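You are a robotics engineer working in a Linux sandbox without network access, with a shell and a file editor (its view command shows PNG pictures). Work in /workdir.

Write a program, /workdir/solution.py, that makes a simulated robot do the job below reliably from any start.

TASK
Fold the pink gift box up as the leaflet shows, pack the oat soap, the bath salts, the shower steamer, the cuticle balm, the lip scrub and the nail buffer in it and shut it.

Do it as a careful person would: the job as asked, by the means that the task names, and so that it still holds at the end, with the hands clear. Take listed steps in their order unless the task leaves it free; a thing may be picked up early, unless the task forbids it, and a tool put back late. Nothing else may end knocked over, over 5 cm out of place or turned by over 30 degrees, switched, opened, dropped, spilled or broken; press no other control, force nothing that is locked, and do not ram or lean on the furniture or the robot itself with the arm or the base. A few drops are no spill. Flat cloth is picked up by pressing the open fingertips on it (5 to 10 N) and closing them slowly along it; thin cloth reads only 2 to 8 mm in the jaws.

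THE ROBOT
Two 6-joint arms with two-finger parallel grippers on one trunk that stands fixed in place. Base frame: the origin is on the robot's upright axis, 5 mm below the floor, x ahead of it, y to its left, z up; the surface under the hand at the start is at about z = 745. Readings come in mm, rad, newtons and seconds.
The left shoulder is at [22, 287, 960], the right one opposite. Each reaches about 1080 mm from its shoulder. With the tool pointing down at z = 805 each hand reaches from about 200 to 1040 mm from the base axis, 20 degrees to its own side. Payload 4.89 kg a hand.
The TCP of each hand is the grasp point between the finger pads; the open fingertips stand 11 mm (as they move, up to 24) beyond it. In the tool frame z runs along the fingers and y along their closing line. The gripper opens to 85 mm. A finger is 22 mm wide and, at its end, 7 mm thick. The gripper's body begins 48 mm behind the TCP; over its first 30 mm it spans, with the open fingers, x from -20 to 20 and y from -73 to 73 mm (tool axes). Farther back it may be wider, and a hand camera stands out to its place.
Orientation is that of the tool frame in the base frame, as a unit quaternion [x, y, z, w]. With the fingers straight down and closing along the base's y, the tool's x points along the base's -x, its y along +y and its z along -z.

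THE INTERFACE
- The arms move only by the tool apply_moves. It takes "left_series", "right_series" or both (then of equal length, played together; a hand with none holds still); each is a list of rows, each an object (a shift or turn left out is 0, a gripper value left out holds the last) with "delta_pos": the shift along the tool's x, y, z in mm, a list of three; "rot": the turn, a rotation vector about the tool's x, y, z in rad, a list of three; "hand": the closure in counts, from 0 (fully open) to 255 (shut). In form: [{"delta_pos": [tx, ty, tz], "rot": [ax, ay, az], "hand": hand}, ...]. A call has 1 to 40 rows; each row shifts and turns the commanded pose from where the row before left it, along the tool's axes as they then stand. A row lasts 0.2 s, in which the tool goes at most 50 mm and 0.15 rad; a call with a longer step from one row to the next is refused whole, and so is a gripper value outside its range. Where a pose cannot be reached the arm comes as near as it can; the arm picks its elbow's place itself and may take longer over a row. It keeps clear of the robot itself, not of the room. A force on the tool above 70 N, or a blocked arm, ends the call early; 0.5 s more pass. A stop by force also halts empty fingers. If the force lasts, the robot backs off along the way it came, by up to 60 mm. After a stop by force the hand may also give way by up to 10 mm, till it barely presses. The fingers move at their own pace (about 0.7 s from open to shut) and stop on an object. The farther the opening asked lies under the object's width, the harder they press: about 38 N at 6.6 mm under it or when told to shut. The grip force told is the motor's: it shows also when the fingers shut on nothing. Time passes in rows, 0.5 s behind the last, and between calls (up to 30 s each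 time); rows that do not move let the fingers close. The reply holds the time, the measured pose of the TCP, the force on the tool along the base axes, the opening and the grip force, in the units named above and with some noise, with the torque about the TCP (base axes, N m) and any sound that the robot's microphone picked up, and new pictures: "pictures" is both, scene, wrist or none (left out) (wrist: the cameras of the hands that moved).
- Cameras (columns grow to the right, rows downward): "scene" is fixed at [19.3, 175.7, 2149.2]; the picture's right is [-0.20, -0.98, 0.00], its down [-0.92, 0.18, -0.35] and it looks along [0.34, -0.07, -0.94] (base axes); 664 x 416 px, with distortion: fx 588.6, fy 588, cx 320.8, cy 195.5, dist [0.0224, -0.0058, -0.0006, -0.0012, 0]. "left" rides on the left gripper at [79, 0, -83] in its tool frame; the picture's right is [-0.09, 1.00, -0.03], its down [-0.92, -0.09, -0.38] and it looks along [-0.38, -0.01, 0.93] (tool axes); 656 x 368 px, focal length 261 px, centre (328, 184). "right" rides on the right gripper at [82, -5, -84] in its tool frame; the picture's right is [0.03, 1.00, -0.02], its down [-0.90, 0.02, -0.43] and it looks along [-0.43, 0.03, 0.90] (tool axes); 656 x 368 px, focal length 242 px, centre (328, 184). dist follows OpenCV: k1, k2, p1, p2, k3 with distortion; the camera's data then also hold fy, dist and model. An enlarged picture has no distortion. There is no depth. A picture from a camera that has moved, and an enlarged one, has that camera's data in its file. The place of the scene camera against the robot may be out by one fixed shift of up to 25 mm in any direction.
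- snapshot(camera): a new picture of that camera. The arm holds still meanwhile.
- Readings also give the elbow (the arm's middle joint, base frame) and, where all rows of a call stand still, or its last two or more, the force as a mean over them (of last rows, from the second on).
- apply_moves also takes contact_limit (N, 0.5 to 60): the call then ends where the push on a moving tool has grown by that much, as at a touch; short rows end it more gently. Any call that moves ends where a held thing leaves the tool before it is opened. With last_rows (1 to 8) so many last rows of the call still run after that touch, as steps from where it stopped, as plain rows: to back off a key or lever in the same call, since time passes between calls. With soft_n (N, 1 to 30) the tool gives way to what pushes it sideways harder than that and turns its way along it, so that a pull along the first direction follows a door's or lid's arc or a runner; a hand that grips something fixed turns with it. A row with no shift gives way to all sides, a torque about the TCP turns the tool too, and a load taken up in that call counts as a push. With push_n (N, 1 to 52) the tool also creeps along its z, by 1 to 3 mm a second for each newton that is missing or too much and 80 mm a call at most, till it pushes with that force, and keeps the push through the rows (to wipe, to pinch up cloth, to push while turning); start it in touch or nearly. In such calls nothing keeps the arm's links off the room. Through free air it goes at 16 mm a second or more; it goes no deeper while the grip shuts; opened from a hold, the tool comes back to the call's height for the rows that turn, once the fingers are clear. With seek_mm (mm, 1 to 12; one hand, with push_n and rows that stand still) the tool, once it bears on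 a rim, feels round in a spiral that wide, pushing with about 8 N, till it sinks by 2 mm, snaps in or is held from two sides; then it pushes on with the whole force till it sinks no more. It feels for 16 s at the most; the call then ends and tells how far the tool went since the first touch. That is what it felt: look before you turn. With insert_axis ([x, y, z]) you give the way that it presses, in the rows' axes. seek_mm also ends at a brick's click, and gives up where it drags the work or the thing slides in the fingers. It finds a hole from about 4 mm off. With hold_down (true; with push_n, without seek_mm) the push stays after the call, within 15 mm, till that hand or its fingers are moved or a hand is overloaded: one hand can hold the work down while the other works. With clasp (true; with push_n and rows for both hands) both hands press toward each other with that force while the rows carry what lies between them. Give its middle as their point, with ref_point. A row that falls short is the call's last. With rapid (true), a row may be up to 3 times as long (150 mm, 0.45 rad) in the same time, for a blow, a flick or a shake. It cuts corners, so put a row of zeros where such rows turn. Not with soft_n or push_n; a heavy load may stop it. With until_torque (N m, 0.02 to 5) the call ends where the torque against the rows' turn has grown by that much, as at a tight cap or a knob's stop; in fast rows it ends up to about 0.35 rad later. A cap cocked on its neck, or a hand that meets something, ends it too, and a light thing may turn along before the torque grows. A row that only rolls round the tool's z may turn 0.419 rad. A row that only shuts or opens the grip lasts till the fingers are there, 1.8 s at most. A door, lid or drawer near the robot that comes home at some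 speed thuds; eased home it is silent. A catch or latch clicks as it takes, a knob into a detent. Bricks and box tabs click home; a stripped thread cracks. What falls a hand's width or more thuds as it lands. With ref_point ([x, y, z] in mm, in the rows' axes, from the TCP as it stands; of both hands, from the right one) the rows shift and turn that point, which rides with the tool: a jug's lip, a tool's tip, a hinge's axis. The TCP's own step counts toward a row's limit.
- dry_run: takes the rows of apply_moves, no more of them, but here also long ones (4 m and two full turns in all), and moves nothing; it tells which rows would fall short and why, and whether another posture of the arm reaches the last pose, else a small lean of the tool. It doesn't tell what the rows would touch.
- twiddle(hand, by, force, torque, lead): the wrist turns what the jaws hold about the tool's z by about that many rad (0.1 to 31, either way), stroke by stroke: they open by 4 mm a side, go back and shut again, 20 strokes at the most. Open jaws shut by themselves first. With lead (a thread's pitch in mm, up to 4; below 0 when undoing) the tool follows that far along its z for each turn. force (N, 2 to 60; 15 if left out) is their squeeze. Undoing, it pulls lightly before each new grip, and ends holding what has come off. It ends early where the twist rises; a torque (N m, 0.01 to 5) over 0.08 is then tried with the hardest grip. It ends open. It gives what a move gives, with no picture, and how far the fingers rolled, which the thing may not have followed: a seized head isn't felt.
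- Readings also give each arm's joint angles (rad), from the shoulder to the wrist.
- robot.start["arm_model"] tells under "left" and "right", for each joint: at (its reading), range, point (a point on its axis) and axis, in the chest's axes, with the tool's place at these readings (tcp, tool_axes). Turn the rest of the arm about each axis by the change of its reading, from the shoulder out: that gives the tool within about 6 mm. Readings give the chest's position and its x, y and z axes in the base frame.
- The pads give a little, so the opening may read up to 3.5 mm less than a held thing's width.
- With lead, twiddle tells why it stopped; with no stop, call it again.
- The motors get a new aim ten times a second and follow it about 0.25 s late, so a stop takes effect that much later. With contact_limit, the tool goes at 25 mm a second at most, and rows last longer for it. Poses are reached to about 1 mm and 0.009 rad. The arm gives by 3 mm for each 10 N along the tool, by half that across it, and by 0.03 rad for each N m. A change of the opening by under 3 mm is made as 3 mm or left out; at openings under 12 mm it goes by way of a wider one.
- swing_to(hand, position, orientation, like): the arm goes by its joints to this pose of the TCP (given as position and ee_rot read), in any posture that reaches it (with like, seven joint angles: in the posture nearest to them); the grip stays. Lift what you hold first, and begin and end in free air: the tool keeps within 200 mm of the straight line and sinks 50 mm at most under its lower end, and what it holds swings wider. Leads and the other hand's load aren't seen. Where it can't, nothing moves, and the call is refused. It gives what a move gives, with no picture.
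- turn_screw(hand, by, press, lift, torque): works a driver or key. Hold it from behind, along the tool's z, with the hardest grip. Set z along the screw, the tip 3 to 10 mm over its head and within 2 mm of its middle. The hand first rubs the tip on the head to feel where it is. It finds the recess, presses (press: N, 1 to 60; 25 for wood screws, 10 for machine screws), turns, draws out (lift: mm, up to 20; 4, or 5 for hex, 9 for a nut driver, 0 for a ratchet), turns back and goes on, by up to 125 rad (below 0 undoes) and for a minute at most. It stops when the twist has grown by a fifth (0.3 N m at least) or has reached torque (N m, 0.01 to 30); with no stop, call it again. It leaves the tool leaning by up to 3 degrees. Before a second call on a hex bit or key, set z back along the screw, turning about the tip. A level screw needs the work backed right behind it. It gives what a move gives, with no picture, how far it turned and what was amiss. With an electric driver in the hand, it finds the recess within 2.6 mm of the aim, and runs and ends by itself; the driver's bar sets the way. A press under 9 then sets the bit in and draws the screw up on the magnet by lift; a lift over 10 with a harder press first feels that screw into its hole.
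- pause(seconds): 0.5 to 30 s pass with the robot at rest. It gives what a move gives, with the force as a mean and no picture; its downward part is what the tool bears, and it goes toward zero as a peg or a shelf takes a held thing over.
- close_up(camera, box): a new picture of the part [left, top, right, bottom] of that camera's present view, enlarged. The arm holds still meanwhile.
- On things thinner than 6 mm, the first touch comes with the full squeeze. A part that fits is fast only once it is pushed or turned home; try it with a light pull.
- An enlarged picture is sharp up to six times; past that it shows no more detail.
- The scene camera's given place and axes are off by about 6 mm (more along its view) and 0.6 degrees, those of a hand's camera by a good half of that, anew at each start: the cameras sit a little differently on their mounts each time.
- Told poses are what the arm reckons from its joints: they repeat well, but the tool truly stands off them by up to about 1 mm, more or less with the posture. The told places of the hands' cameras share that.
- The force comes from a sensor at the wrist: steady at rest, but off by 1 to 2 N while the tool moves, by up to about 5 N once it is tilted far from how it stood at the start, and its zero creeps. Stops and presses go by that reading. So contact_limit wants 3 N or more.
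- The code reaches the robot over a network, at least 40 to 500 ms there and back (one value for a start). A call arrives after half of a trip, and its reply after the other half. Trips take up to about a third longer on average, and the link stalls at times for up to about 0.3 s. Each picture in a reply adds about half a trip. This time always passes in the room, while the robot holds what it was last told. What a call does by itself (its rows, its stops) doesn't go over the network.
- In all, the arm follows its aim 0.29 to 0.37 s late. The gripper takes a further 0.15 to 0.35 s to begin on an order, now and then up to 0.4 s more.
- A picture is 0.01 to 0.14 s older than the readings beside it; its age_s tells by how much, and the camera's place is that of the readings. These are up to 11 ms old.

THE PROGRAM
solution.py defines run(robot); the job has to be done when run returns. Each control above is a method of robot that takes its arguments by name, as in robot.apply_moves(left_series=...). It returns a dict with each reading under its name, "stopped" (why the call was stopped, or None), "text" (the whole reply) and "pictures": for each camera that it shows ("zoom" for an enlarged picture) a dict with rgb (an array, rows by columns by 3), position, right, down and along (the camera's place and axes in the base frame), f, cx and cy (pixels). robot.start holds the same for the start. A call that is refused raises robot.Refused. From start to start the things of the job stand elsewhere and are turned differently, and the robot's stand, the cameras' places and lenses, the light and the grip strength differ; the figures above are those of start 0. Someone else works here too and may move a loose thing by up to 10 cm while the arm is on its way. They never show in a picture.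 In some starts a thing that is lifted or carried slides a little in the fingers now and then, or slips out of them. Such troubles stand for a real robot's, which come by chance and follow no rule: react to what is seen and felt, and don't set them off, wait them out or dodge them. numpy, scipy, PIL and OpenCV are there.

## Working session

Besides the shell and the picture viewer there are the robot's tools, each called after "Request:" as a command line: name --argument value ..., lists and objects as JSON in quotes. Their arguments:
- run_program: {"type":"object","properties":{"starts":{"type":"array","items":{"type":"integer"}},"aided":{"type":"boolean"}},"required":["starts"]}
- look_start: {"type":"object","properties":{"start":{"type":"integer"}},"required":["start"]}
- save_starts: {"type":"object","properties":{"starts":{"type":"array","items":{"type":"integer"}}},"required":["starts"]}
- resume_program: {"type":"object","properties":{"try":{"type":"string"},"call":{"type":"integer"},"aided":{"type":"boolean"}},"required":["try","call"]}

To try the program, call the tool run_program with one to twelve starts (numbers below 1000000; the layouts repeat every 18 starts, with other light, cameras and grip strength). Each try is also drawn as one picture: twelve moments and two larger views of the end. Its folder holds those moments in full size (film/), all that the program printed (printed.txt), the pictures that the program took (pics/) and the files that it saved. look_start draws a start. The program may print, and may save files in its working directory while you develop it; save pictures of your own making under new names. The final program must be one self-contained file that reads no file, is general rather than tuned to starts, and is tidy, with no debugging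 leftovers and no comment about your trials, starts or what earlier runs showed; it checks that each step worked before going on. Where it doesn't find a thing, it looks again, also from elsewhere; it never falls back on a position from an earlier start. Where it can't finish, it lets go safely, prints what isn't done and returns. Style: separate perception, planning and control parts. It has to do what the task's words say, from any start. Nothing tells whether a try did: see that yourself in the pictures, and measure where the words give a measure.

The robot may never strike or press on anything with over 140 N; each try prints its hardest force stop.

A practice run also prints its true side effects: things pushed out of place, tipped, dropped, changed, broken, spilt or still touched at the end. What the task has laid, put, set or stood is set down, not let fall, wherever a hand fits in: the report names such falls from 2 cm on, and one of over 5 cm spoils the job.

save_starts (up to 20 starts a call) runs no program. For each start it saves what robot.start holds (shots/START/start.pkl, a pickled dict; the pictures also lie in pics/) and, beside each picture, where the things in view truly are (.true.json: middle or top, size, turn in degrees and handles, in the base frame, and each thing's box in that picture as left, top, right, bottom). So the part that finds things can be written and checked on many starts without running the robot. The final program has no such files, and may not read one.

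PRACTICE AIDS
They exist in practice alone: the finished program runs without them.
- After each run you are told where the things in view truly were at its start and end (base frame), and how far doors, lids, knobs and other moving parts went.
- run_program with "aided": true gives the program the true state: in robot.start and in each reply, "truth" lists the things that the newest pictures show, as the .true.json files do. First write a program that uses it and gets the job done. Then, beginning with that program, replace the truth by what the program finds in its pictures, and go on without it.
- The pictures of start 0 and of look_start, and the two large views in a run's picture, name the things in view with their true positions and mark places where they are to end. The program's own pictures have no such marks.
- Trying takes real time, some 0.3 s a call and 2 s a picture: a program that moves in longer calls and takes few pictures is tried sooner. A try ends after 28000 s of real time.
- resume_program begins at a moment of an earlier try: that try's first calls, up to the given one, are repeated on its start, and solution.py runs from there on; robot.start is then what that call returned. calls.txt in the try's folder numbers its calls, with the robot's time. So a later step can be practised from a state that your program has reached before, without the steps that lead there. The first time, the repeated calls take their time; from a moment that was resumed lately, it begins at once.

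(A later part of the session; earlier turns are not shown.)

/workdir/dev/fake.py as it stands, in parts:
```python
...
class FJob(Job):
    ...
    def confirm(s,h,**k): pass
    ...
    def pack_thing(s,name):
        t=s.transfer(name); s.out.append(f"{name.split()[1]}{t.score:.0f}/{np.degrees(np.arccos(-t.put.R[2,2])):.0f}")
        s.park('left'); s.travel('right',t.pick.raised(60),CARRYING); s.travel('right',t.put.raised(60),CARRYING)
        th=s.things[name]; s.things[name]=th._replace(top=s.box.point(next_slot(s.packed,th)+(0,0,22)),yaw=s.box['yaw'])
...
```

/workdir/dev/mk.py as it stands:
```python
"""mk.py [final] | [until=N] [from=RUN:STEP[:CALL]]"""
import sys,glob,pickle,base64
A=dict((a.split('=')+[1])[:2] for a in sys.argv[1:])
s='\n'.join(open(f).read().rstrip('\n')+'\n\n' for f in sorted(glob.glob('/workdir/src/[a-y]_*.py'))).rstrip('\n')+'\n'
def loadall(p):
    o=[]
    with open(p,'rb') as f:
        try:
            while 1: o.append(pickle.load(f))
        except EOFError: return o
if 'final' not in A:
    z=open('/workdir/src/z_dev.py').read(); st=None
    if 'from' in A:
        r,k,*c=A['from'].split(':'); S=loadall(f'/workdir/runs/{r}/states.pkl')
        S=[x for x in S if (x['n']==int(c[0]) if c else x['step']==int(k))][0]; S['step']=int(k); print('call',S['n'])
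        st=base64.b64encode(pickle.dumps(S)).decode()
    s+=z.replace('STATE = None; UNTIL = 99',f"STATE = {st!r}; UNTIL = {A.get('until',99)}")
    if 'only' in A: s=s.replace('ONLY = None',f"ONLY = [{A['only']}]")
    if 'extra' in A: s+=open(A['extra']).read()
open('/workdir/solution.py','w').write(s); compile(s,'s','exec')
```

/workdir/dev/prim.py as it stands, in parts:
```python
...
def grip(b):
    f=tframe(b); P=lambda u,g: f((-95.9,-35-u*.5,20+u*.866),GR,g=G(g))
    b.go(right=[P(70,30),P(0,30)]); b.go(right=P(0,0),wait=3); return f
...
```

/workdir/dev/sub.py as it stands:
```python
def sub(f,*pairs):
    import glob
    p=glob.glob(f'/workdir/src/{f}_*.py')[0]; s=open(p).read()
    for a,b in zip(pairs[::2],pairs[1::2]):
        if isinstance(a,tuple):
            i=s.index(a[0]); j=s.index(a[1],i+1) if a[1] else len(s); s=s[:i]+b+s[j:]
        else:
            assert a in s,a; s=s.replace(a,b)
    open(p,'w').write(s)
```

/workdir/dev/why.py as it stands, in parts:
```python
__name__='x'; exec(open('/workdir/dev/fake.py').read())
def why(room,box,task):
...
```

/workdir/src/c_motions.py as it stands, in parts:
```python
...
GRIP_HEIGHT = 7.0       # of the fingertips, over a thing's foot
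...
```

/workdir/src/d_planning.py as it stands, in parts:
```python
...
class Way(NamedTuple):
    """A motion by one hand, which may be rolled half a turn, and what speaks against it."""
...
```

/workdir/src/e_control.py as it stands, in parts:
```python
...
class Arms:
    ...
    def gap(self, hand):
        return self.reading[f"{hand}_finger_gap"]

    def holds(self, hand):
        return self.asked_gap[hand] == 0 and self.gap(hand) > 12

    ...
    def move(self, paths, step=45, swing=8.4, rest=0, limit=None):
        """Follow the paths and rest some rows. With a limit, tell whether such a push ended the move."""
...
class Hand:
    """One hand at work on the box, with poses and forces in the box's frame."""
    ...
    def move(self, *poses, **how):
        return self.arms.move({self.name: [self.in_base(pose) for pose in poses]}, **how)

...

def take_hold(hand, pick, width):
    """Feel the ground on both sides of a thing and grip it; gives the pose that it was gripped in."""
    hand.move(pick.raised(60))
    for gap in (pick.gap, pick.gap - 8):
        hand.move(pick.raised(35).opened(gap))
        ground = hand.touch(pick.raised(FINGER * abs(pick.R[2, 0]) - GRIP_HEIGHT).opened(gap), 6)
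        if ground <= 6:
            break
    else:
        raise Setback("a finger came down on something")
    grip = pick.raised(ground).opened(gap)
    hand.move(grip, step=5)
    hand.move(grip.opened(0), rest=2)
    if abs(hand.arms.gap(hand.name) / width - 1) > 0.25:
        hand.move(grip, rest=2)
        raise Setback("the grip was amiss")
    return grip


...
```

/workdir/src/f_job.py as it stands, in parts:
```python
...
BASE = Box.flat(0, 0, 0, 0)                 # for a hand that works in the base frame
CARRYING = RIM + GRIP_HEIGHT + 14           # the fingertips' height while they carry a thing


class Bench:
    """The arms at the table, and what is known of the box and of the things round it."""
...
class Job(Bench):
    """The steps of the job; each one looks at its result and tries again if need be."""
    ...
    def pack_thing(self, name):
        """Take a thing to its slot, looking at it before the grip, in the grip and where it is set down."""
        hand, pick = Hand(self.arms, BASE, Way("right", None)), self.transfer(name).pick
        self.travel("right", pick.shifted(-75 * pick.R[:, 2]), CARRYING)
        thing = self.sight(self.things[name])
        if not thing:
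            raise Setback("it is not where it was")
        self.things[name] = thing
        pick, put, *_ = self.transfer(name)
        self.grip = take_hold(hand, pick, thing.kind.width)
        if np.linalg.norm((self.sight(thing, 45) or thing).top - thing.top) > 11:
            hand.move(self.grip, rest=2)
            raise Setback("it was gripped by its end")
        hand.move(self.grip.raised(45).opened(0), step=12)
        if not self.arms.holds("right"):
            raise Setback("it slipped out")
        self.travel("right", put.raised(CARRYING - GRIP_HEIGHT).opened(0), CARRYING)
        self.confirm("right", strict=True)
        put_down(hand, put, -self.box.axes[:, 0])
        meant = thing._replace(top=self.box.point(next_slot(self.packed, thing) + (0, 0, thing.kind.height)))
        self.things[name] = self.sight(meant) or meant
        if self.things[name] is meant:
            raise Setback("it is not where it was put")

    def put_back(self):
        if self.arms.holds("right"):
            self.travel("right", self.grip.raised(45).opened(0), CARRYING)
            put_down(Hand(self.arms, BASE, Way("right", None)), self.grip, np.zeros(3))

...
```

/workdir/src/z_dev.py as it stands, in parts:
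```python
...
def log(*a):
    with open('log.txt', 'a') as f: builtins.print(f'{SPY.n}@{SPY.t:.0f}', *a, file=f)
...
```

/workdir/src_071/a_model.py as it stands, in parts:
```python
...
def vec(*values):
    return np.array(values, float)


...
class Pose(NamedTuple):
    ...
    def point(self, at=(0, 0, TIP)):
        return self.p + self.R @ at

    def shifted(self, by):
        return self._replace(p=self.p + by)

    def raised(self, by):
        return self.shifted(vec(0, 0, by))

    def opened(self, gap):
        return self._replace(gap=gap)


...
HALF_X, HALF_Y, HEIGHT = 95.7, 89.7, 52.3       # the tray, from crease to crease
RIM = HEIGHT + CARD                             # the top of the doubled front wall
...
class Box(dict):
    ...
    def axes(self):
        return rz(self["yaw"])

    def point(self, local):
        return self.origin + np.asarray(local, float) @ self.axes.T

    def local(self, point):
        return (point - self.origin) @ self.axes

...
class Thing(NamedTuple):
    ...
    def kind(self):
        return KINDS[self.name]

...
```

Request:
resume_program --try "072_start44" --call 608 --aided true

```text
start 44: the program ran to its end; ended at 1412 s after 138 calls; force stops 0; side effects: none; picture: runs/073_start44/film.png
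truly, at the start (base frame, mm): pink gift box middle [467.0, 229.0, 738.0], turned -4.0 degrees; oat soap middle [439.0, -43.0, 754.0], turned -131.0 degrees; pink gift box inside top [468.0, 230.0, 739.0], turned -4.0 degrees; bath salts middle [516.0, -63.0, 755.0], turned -105.0 degrees; shower steamer middle [474.0, -147.0, 755.0], turned -10.0 degrees; cuticle balm middle [387.0, -109.0, 753.0], turned -128.0 degrees; lip scrub middle [426.0, -222.0, 754.0], turned -68.0 degrees; nail buffer middle [346.0, -217.0, 755.0], turned -158.0 degrees; gift box leaflet middle [786.0, 237.0, 869.0], turned -102.0 degrees; pink gift box right side middle [589.0, 220.0, 738.0], turned to 0.0 degrees (shut 90.0, open 0.0); pink gift box right front ear middle [580.0, 104.0, 738.0], turned to -0.0 degrees (shut 90.0, open 0.0); pink gift box right back ear middle [598.0, 335.0, 738.0], turned to 0.0 degrees (shut 90.0, open 0.0); coral towel middle [646.0, -333.0, 758.0], its own corners [[616.0, -217.0, 743.0], [568.0, -321.0, 743.0], [538.0, -438.0, 744.0], [646.0, -239.0, 779.0]], 29% lying open; pink gift box front wall middle [459.0, 114.0, 738.0], turned to -0.0 degrees (shut 90.0, open 0.0); pink gift box back wall middle [476.0, 345.0, 738.0], turned to -0.0 degrees (shut 90.0, open 0.0); pink gift box wall top middle [456.0, 85.0, 738.0], turned to -0.0 degrees (shut 90.0, open 0.0)
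truly, at the end (base frame, mm): pink gift box middle [468.0, 194.0, 738.0], turned -9.0 degrees; oat soap middle [423.0, 174.0, 750.0], turned -98.0 degrees; pink gift box inside top [468.0, 196.0, 739.0], turned -9.0 degrees; bath salts middle [516.0, 160.0, 751.0], turned -98.0 degrees; shower steamer middle [420.0, 233.0, 751.0], turned -8.0 degrees; cuticle balm middle [471.0, 167.0, 749.0], turned -107.0 degrees; lip scrub middle [529.0, 217.0, 750.0], turned -27.0 degrees; nail buffer middle [474.0, 225.0, 750.0], turned -98.0 degrees; pink gift box lid flap middle [513.0, 490.0, 838.0], turned to 69.4 degrees (shut 90.0, open 0.0); pink gift box left lid wing middle [411.0, 421.0, 807.0], turned to 94.4 degrees (shut 90.0, open 0.0); pink gift box right lid wing middle [591.0, 393.0, 807.0], turned to 92.3 degrees (shut 90.0, open 0.0); pink gift box lid middle [501.0, 411.0, 787.0], turned to -1.7 degrees (shut 90.0, open 0.0); gift board middle [423.0, -141.0, 740.0], turned 152.0 degrees; coral towel middle [646.0, -333.0, 758.0], its own corners [[616.0, -217.0, 743.0], [568.0, -321.0, 743.0], [538.0, -438.0, 744.0], [646.0, -239.0, 779.0]], 29% lying open
truly, parts that move: pink gift box right side turns from 90 (shut) to 0 (open) degrees: 0 at the start, 0 to 154.2 on the way, 90.5 at the end; pink gift box right front ear turns from 90 (shut) to 0 (open) degrees: -0 at the start, -47.3 to 153.7 on the way, 89.6 at the end; pink gift box right back ear turns from 90 (shut) to 0 (open) degrees: 0 at the start, -47.2 to 155.3 on the way, 90.9 at the end; pink gift box front wall turns from 90 (shut) to 0 (open) degrees: -0 at the start, -0.3 to 90.6 on the way, 89.5 at the end; pink gift box back wall turns from 90 (shut) to 0 (open) degrees: -0 at the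 start, -0.2 to 82 on the way, 21.7 at the end; pink gift box wall top turns from 90 (shut) to 0 (open) degrees: -0 at the start, -0.2 to 102.9 on the way, 88.7 at the end; pink gift box lid turns from 90 (shut) to 0 (open) degrees: 0 at the start, -2.2 to 0.1 on the way, -1.7 at the end; pink gift box lid flap turns from 90 (shut) to 0 (open) degrees: 0 at the start, 0 to 135.3 on the way, 69.4 at the end
['622@1216 setback with the shower steamer: the grip was amiss\n']
```

```bash
cd /workdir && cat > dev/x_drop.py <<'E'

_travel = Bench.travel; COUNT = [0]
DROPS = {1: None, 4: (0, -105, 0), 7: (45, -10, 0)}
def travel(j, hand, goal, height=None):
    if height and j.arms.holds('right'):
        COUNT[0] += 1
        if COUNT[0] in DROPS:
            at = DROPS[COUNT[0]]
            g = goal if at is None else goal._replace(p=vec(*j.box.point(at)[:2], goal.p[2]))
            _travel(j, hand, g, height); log('DROP', at)
            j.arms.move({hand: [g.opened(60)]}, rest=3); j.arms.move({hand: [g.opened(0)]}, rest=3)
    return _travel(j, hand, goal, height)
Bench.travel = travel
E
python3 dev/mk.py from=072_start44:7 extra=dev/x_drop.py
```

```text
call 608
```

Request:
resume_program --try "072_start44" --call 608 --aided true

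```text
start 44: the program ran to its end; ended at 1817 s after 311 calls; force stops 0; side effects: gift salts was dropped, not set down; gift steamer was dropped, not set down; oat soap was let fall 4 cm into its place; bath salts was let fall 6 cm into its place; shower steamer was let fall 6 cm into its place; picture: runs/074_start44/film.png
truly, at the start (base frame, mm): pink gift box middle [467.0, 229.0, 738.0], turned -4.0 degrees; oat soap middle [439.0, -43.0, 754.0], turned -131.0 degrees; pink gift box inside top [468.0, 230.0, 739.0], turned -4.0 degrees; bath salts middle [516.0, -63.0, 755.0], turned -105.0 degrees; shower steamer middle [474.0, -147.0, 755.0], turned -10.0 degrees; cuticle balm middle [387.0, -109.0, 753.0], turned -128.0 degrees; lip scrub middle [426.0, -222.0, 754.0], turned -68.0 degrees; nail buffer middle [346.0, -217.0, 755.0], turned -158.0 degrees; gift box leaflet middle [786.0, 237.0, 869.0], turned -102.0 degrees; pink gift box right side middle [589.0, 220.0, 738.0], turned to 0.0 degrees (shut 90.0, open 0.0); pink gift box right front ear middle [580.0, 104.0, 738.0], turned to -0.0 degrees (shut 90.0, open 0.0); pink gift box right back ear middle [598.0, 335.0, 738.0], turned to 0.0 degrees (shut 90.0, open 0.0); coral towel middle [646.0, -333.0, 758.0], its own corners [[616.0, -217.0, 743.0], [568.0, -321.0, 743.0], [538.0, -438.0, 744.0], [646.0, -239.0, 779.0]], 29% lying open; pink gift box front wall middle [459.0, 114.0, 738.0], turned to -0.0 degrees (shut 90.0, open 0.0); pink gift box back wall middle [476.0, 345.0, 738.0], turned to -0.0 degrees (shut 90.0, open 0.0); pink gift box wall top middle [456.0, 85.0, 738.0], turned to -0.0 degrees (shut 90.0, open 0.0)
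truly, at the end (base frame, mm): pink gift box middle [466.0, 167.0, 738.0], turned -9.0 degrees; oat soap middle [446.0, 67.0, 756.0], turned 81.0 degrees; pink gift box inside top [466.0, 168.0, 739.0], turned -9.0 degrees; bath salts middle [516.0, 126.0, 751.0], turned -100.0 degrees; shower steamer middle [508.0, 174.0, 758.0], turned -15.0 degrees; cuticle balm middle [470.0, 135.0, 749.0], turned -112.0 degrees; lip scrub middle [526.0, 203.0, 750.0], turned -19.0 degrees; nail buffer middle [466.0, 201.0, 750.0], turned -87.0 degrees; pink gift box lid flap middle [514.0, 463.0, 838.0], turned to 69.3 degrees (shut 90.0, open 0.0); pink gift box left lid wing middle [411.0, 394.0, 807.0], turned to 94.1 degrees (shut 90.0, open 0.0); pink gift box right lid wing middle [591.0, 365.0, 807.0], turned to 92.0 degrees (shut 90.0, open 0.0); gift board middle [423.0, -141.0, 740.0], turned 152.0 degrees; pink gift box lid middle [501.0, 383.0, 787.0], turned to -1.7 degrees (shut 90.0, open 0.0); coral towel middle [646.0, -333.0, 758.0], its own corners [[616.0, -217.0, 743.0], [568.0, -321.0, 743.0], [538.0, -438.0, 744.0], [646.0, -239.0, 779.0]], 29% lying open
truly, parts that move: pink gift box right side turns from 90 (shut) to 0 (open) degrees: 0 at the start, 0 to 90.5 on the way, 90.5 at the end; pink gift box right front ear turns from 90 (shut) to 0 (open) degrees: -0 at the start, -0 to 89.6 on the way, 89.6 at the end; pink gift box right back ear turns from 90 (shut) to 0 (open) degrees: 0 at the start, 0 to 90.9 on the way, 90.9 at the end; pink gift box front wall turns from 90 (shut) to 0 (open) degrees: -0 at the start, -0 to 90 on the way, 89.5 at the end; pink gift box back wall turns from 90 (shut) to 0 (open) degrees: -0 at the start, -0 to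 21.8 on the way, 21.8 at the end; pink gift box wall top turns from 90 (shut) to 0 (open) degrees: -0 at the start, -0 to 91.7 on the way, 91 at the end; pink gift box lid flap turns from 90 (shut) to 0 (open) degrees: 69.4 at the start, 69.3 to 69.4 on the way, 69.3 at the end; pink gift box right lid wing turns from 90 (shut) to 0 (open) degrees: 92.3 at the start, 92 to 92.3 on the way, 92 at the end
['622@1216 setback with the shower steamer: the grip was amiss\n', '647@1262 setback with the bath salts: the thing slipped out\n', '718@1384 setback with the oat soap: the thing slipped out\n', '797@1534 setback with the shower steamer: the thing slipped out\n']
```

```bash
cd /workdir; grep -v "confirm\|touch" runs/074_start44/log.txt | cut -c1-120 | awk '!/things [a-z]*:[^ ]*$/ || /salts|soap/' | head -64
```

```text
608@0 STEP 7
613@1198   things steamer:0.73[0,0] scrub:0.65[1,0] salts:0.63[-1,1] buffer:0.61[0,0] soap:0.56[-1,-1] balm:0.50[2,0]
622@1216 setback with the shower steamer: the grip was amiss
626@1223 look 195 0.95 at[467,194,-8] err[-1.1,-0.2,0.2] bw=20/22 tf=65 nwg=94 nbe=86/92 fwg=92 fbe=85/91
631@1234   things steamer:0.70[0,0] scrub:0.65[1,0] buffer:0.62[0,0] salts:0.61[-1,0] balm:0.49[2,0] soap:0.48[-1,0]
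633@1240   things salts:0.66[1,1]
640@1249   things salts:0.40[3,0]
642@1254 DROP None
647@1262 setback with the bath salts: the thing slipped out
651@1270 look 205 0.98 at[467,196,-8] err[-0.7,-0.1,0.2] bw=20/22 tf=65 nwg=94 nbe=85/92 fwg=92 fbe=84/91
656@1281   things steamer:0.72[0,0] scrub:0.66[1,0] buffer:0.62[1,0] soap:0.54[-1,0] balm:0.49[2,0]
660@1292   things scrub:0.68[1,1] steamer:0.66[0,0] buffer:0.64[2,1] balm:0.48[1,0] soap:0.43[-1,0]
664@1302   things salts:0.61[0,0] soap:0.61[1,0]
666@1308   things salts:0.73[-1,1]
673@1317   things salts:0.56[-6,4]
683@1331   things salts:0.73[1,1]
704@1362   things soap:0.70[1,1]
711@1371   things soap:0.43[2,2]
713@1375 DROP (0, -105, 0)
718@1384 setback with the oat soap: the thing slipped out
722@1392 look 196 0.97 at[467,196,-8] err[-0.7,-0.1,0.2] bw=20/22 tf=65 nwg=94 nbe=84/92 fwg=92 fbe=84/91
727@1403   things steamer:0.70[-1,0] scrub:0.66[0,0] buffer:0.62[0,0]
731@1414   things buffer:0.62[1,1] steamer:0.61[0,0] scrub:0.58[0,1]
735@1425   things salts:0.62[0,0] balm:0.40[1,0]
739@1435   things steamer:0.66[0,0] scrub:0.63[1,-1] buffer:0.57[0,0]
743@1446   things steamer:0.72[1,0] scrub:0.70[1,1] buffer:0.63[3,2] salts:0.47[-2,-2] soap:0.35[-3,-3]
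792@1526 DROP (45, -10, 0)
797@1534 setback with the shower steamer: the thing slipped out
801@1542 look 211 0.97 at[468,196,-8] err[-0.4,-0.1,0.2] bw=20/22 tf=65 nwg=94 nbe=82/92 fwg=92 fbe=84/91
806@1553   things soap:0.39[-3,-3] salts:0.34[-2,-3]
810@1564   things salts:0.63[-2,-1] scrub:0.46[-2,-2] balm:0.45[-1,-3] buffer:0.43[-1,-2] steamer:0.40[2,1]
812@1569   things soap:0.36[8,8]
819@1585 setback with the oat soap: the grip was amiss
823@1594 look 215 0.97 at[473,187,-13] err[-1.0,-0.2,0.4] bw=20/22 tf=65 nwg=94 nbe=82/92 fwg=92 fbe=82/91
828@1605   things salts:0.69[-2,0] buffer:0.52[0,-2] scrub:0.50[0,1] balm:0.46[2,-2] steamer:0.43[-2,-3] soap:0.31[-2,-3
830@1610   things soap:0.31[4,-5]
837@1626 setback with the oat soap: the grip was amiss
841@1635 look 218 0.96 at[473,180,-14] err[-1.3,-0.0,0.3] bw=20/22 tf=65 nwg=94 nbe=83/92 fwg=92 fbe=83/91
846@1646   things salts:0.69[0,-1] buffer:0.52[0,-3] scrub:0.50[0,1] balm:0.46[2,-3] steamer:0.45[-1,-2] soap:0.30[-2,-2
848@1652   things soap:0.27[4,-6]
855@1668 setback with the oat soap: the grip was amiss
859@1676 look 213 0.97 at[469,172,-12] err[-0.8,-0.5,0.3] bw=20/22 tf=65 nwg=94 nbe=81/92 fwg=92 fbe=82/91
864@1687   things salts:0.69[-1,0] buffer:0.52[-1,-2] scrub:0.50[-1,2] balm:0.46[1,-2] steamer:0.44[-2,-3] soap:0.31[-1,
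866@1693   things soap:0.25[8,7]
873@1709 setback with the oat soap: the grip was amiss
877@1717 look 206 0.96 at[469,177,-11] err[-0.7,-0.5,0.3] bw=20/22 tf=65 nwg=94 nbe=81/92 fwg=92 fbe=84/91
882@1728   things salts:0.70[0,-1] scrub:0.52[0,1] buffer:0.50[-1,-3] balm:0.46[1,-3] steamer:0.45[-2,-2] soap:0.32[-2,-
884@1734   things soap:0.28[5,-5]
891@1750 setback with the oat soap: the grip was amiss
895@1758 look 209 0.95 at[466,168,-10] err[-0.9,-0.4,0.3] bw=20/22 tf=65 nwg=94 nbe=81/92 fwg=92 fbe=82/91
900@1769   things salts:0.70[0,-1] buffer:0.52[-1,-4] scrub:0.50[-1,1] balm:0.47[1,-2] steamer:0.43[-2,-3] soap:0.31[0,-
902@1775   things soap:0.26[7,2]
909@1791 setback with the oat soap: the grip was amiss
913@1800 look 205 0.96 at[465,167,-9] err[-0.5,-0.4,0.3] bw=20/22 tf=65 nwg=94 nbe=81/92 fwg=92 fbe=83/91
918@1811   things salts:0.69[0,-1] scrub:0.52[-1,0] buffer:0.50[1,-2] balm:0.46[1,-3] steamer:0.43[2,8] soap:0.31[-2,-2]
918@1811 not done, because not packed: oat soap: pack the things; shut the lid; leave the box well on the table
```

```bash
cd /workdir && python3 - <<'E'
exec(open('dev/sub.py').read())
sub('f','''CARRYING = RIM + GRIP_HEIGHT + 14           # the fingertips' height while they carry a thing
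''','''OVER_THINGS = 40 + GRIP_HEIGHT              # the fingertips' heights while they carry a thing
OVER_WALLS = RIM + 14 + GRIP_HEIGHT
GATE = -HALF_Y - 55                         # from here, before the front wall, a thing is lifted over it
''',
'pick.R[:, 2]), CARRYING)','pick.R[:, 2]), OVER_WALLS)',
'take_hold(hand, pick, thing.kind.width)','take_hold(hand, pick, thing.kind)',
'hand.move(self.grip.raised(45).opened(0), step=12)','hand.move(self.grip.raised(34).opened(0), step=12)',
'''        self.travel("right", put.raised(CARRYING - GRIP_HEIGHT).opened(0), CARRYING)
        self.confirm("right", strict=True)
''','''        self.carry_in(hand, put.opened(0))
''',
'''    def put_back(self):''','''    def carry_in(self, hand, put):
        """Carry the held thing low up to the tray, make sure of the tray's place and lift the thing over its wall."""
        gate = put.shifted((GATE - self.box.local(put.p)[1]) * self.box.axes[:, 1])
        height = OVER_THINGS if self.box.local(self.grip.p)[1] < GATE else OVER_WALLS
        self.travel("right", gate.raised(height - GRIP_HEIGHT), height)
        self.confirm("right", strict=True)
        hand.move(gate.raised(OVER_WALLS - GRIP_HEIGHT), put.raised(OVER_WALLS - GRIP_HEIGHT), put.raised(35), step=35)

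    def put_back(self):''',
'self.grip.raised(45).opened(0), CARRYING)','self.grip.raised(35).opened(0), OVER_WALLS)')
sub('e','def take_hold(hand, pick, width):','def take_hold(hand, pick, kind):',
'    if abs(hand.arms.gap(hand.name) / width - 1) > 0.25:','    if not 0.8 * kind.height < hand.arms.gap(hand.name) < 1.25 * kind.width:')
s=open('dev/fake.py').read().replace("s.travel('right',t.pick.raised(60),CARRYING); s.travel('right',t.put.raised(60),CARRYING)","s.travel('right',t.pick.raised(34),OVER_WALLS); s.grip=t.pick; s.carry_in(Hand(s.arms,BASE,Way('right',None)),t.put)")
open('dev/fake.py','w').write(s)
E
cat > dev/x_drop.py <<'E'

_carry = Job.carry_in; COUNT = [0]
def carry_in(j, hand, put):
    COUNT[0] += 1
    if COUNT[0] in (1, 3, 5):
        a = j.arms.aim['right']; g = a.shifted((put.p - a.p) * (1, 1, 0) * {1: 0.35, 3: 0.15, 5: 0.25}[COUNT[0]]); log('DROP')
        hand.move(g); hand.move(g.opened(60), rest=3); hand.move(g.opened(0), rest=3)
    _carry(j, hand, put)
Job.carry_in = carry_in
E
python3 dev/fake.py 2 13 12; python3 dev/mk.py from=072_start44:7 extra=dev/x_drop.py
```

```text
2 Flap:l20 Pinch[-40,0,8]:l20 Flap:lf20 Fork:l18 Fork:r20 FrontLift:r20 Pinch:l20 Pinch:l20 Roll:r20 Fork:l20 Fork:l20 Pinch[0,-80,0]:l20 Pinch:r20 Flap:lf20 Flap:l20 Flap:l20 scrub70/12 balm70/12 steamer69/12 buffer68/12 salts54/0 soap72/0 Shut:l20 6s rows=1769
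13 Flap:l20 Pinch[-80,-40,0]:l20 Flap:lf20 Fork:l18 Fork:r20 FrontLift:r20 Pinch:l20 Pinch:l20 Roll:r16 Fork:l20 Fork:l20 Pinch[0,-80,16]:l20 Pinch:r20 Flap:lf20 Flap:l10 Flap:l20 salts70/12 soap71/0 balm73/0 scrub67/24 steamer70/12 buffer72/0 Shut:l20 Push:l20 6s rows=1816
12 Flap:lf20 Pinch[-60,80,-24]:l20 Flap:l20 Fork:l18 Fork:r20 FrontLift:r20 Pinch:l20 Pinch:l20 Roll:r20 Fork:l20 Fork:l20 Pinch[20,-80,24]:l20 Pinch:r20 Flap:lf20 Flap:l17 Flap:l20 soap69/12 salts73/0 buffer66/24 scrub69/12 steamer73/0 balm64/24 Shut:l18 7s rows=1836
call 608
```

Request:
resume_program --try "072_start44" --call 608 --aided true

```text
start 44: the program ran to its end; ended at 1815 s after 342 calls; force stops 0; side effects: none; picture: runs/075_start44/film.png
truly, at the start (base frame, mm): pink gift box middle [467.0, 229.0, 738.0], turned -4.0 degrees; oat soap middle [439.0, -43.0, 754.0], turned -131.0 degrees; pink gift box inside top [468.0, 230.0, 739.0], turned -4.0 degrees; bath salts middle [516.0, -63.0, 755.0], turned -105.0 degrees; shower steamer middle [474.0, -147.0, 755.0], turned -10.0 degrees; cuticle balm middle [387.0, -109.0, 753.0], turned -128.0 degrees; lip scrub middle [426.0, -222.0, 754.0], turned -68.0 degrees; nail buffer middle [346.0, -217.0, 755.0], turned -158.0 degrees; gift box leaflet middle [786.0, 237.0, 869.0], turned -102.0 degrees; pink gift box right side middle [589.0, 220.0, 738.0], turned to 0.0 degrees (shut 90.0, open 0.0); pink gift box right front ear middle [580.0, 104.0, 738.0], turned to -0.0 degrees (shut 90.0, open 0.0); pink gift box right back ear middle [598.0, 335.0, 738.0], turned to 0.0 degrees (shut 90.0, open 0.0); coral towel middle [646.0, -333.0, 758.0], its own corners [[616.0, -217.0, 743.0],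 [568.0, -321.0, 743.0], [538.0, -438.0, 744.0], [646.0, -239.0, 779.0]], 29% lying open; pink gift box front wall middle [459.0, 114.0, 738.0], turned to -0.0 degrees (shut 90.0, open 0.0); pink gift box back wall middle [476.0, 345.0, 738.0], turned to -0.0 degrees (shut 90.0, open 0.0); pink gift box wall top middle [456.0, 85.0, 738.0], turned to -0.0 degrees (shut 90.0, open 0.0)
truly, at the end (base frame, mm): pink gift box middle [468.0, 194.0, 738.0], turned -9.0 degrees; oat soap middle [441.0, -41.0, 754.0], turned -129.0 degrees; pink gift box inside top [468.0, 196.0, 739.0], turned -9.0 degrees; bath salts middle [520.0, 159.0, 751.0], turned -98.0 degrees; shower steamer middle [415.0, -162.0, 755.0], turned -10.0 degrees; cuticle balm middle [409.0, -66.0, 753.0], turned -128.0 degrees; lip scrub middle [527.0, 217.0, 750.0], turned -19.0 degrees; nail buffer middle [475.0, 225.0, 750.0], turned 82.0 degrees; pink gift box lid flap middle [513.0, 491.0, 838.0], turned to 69.4 degrees (shut 90.0, open 0.0); pink gift box left lid wing middle [411.0, 421.0, 807.0], turned to 94.4 degrees (shut 90.0, open 0.0); pink gift box right lid wing middle [591.0, 393.0, 807.0], turned to 92.3 degrees (shut 90.0, open 0.0); pink gift box lid middle [501.0, 411.0, 786.0], turned to -1.7 degrees (shut 90.0, open 0.0); gift board middle [426.0, -140.0, 740.0], turned 153.0 degrees; coral towel middle [646.0, -333.0, 758.0], its own corners [[616.0, -217.0, 743.0], [568.0, -321.0, 743.0], [538.0, -438.0, 744.0], [646.0, -239.0, 779.0]], 29% lying open
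truly, parts that move: pink gift box right side turns from 90 (shut) to 0 (open) degrees: 0 at the start, 0 to 90.5 on the way, 90.5 at the end; pink gift box right front ear turns from 90 (shut) to 0 (open) degrees: -0 at the start, -0 to 89.6 on the way, 89.6 at the end; pink gift box right back ear turns from 90 (shut) to 0 (open) degrees: 0 at the start, 0 to 90.9 on the way, 90.9 at the end; pink gift box front wall turns from 90 (shut) to 0 (open) degrees: -0 at the start, -0 to 89.5 on the way, 89.5 at the end; pink gift box back wall turns from 90 (shut) to 0 (open) degrees: -0 at the start, -0 to 21.8 on the way, 21.7 at the end; pink gift box wall top turns from 90 (shut) to 0 (open) degrees: -0 at the start, -0 to 88.7 on the way, 88.7 at the end; pink gift box lid flap turns from 90 (shut) to 0 (open) degrees: 69.4 at the start, 69.4 to 69.4 on the way, 69.4 at the end; pink gift box right lid wing turns from 90 (shut) to 0 (open) degrees: 92.3 at the start, 92.3 to 92.3 on the way, 92.3 at the end
['622@1216 setback with the shower steamer: the grip was amiss\n', '648@1262 setback with the bath salts: the thing slipped out\n', '669@1301 setback with the oat soap: the box is not where it was\n', '701@1358 setback with the cuticle balm: the thing slipped out\n']
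```

```bash
cd /workdir && wc -l src/*.py && grep -i setback runs/075_start44/log.txt | head
```

```text
  268 src/a_model.py
  330 src/b_perception.py
  198 src/c_motions.py
  425 src/d_planning.py
  330 src/e_control.py
  401 src/f_job.py
   87 src/z_dev.py
 2039 total
622@1216 setback with the shower steamer: the grip was amiss
648@1262 setback with the bath salts: the thing slipped out
669@1301 setback with the oat soap: the box is not where it was
701@1358 setback with the cuticle balm: the thing slipped out
722@1398 setback with the lip scrub: the box is not where it was
754@1459 setback with the nail buffer: the thing slipped out
815@1559 setback with the shower steamer: the box is not where it was
842@1611 setback with the cuticle balm: the box is not where it was
871@1666 setback with the shower steamer: an arm fell short of its goal
913@1742 setback with the oat soap: a finger came down on something
```

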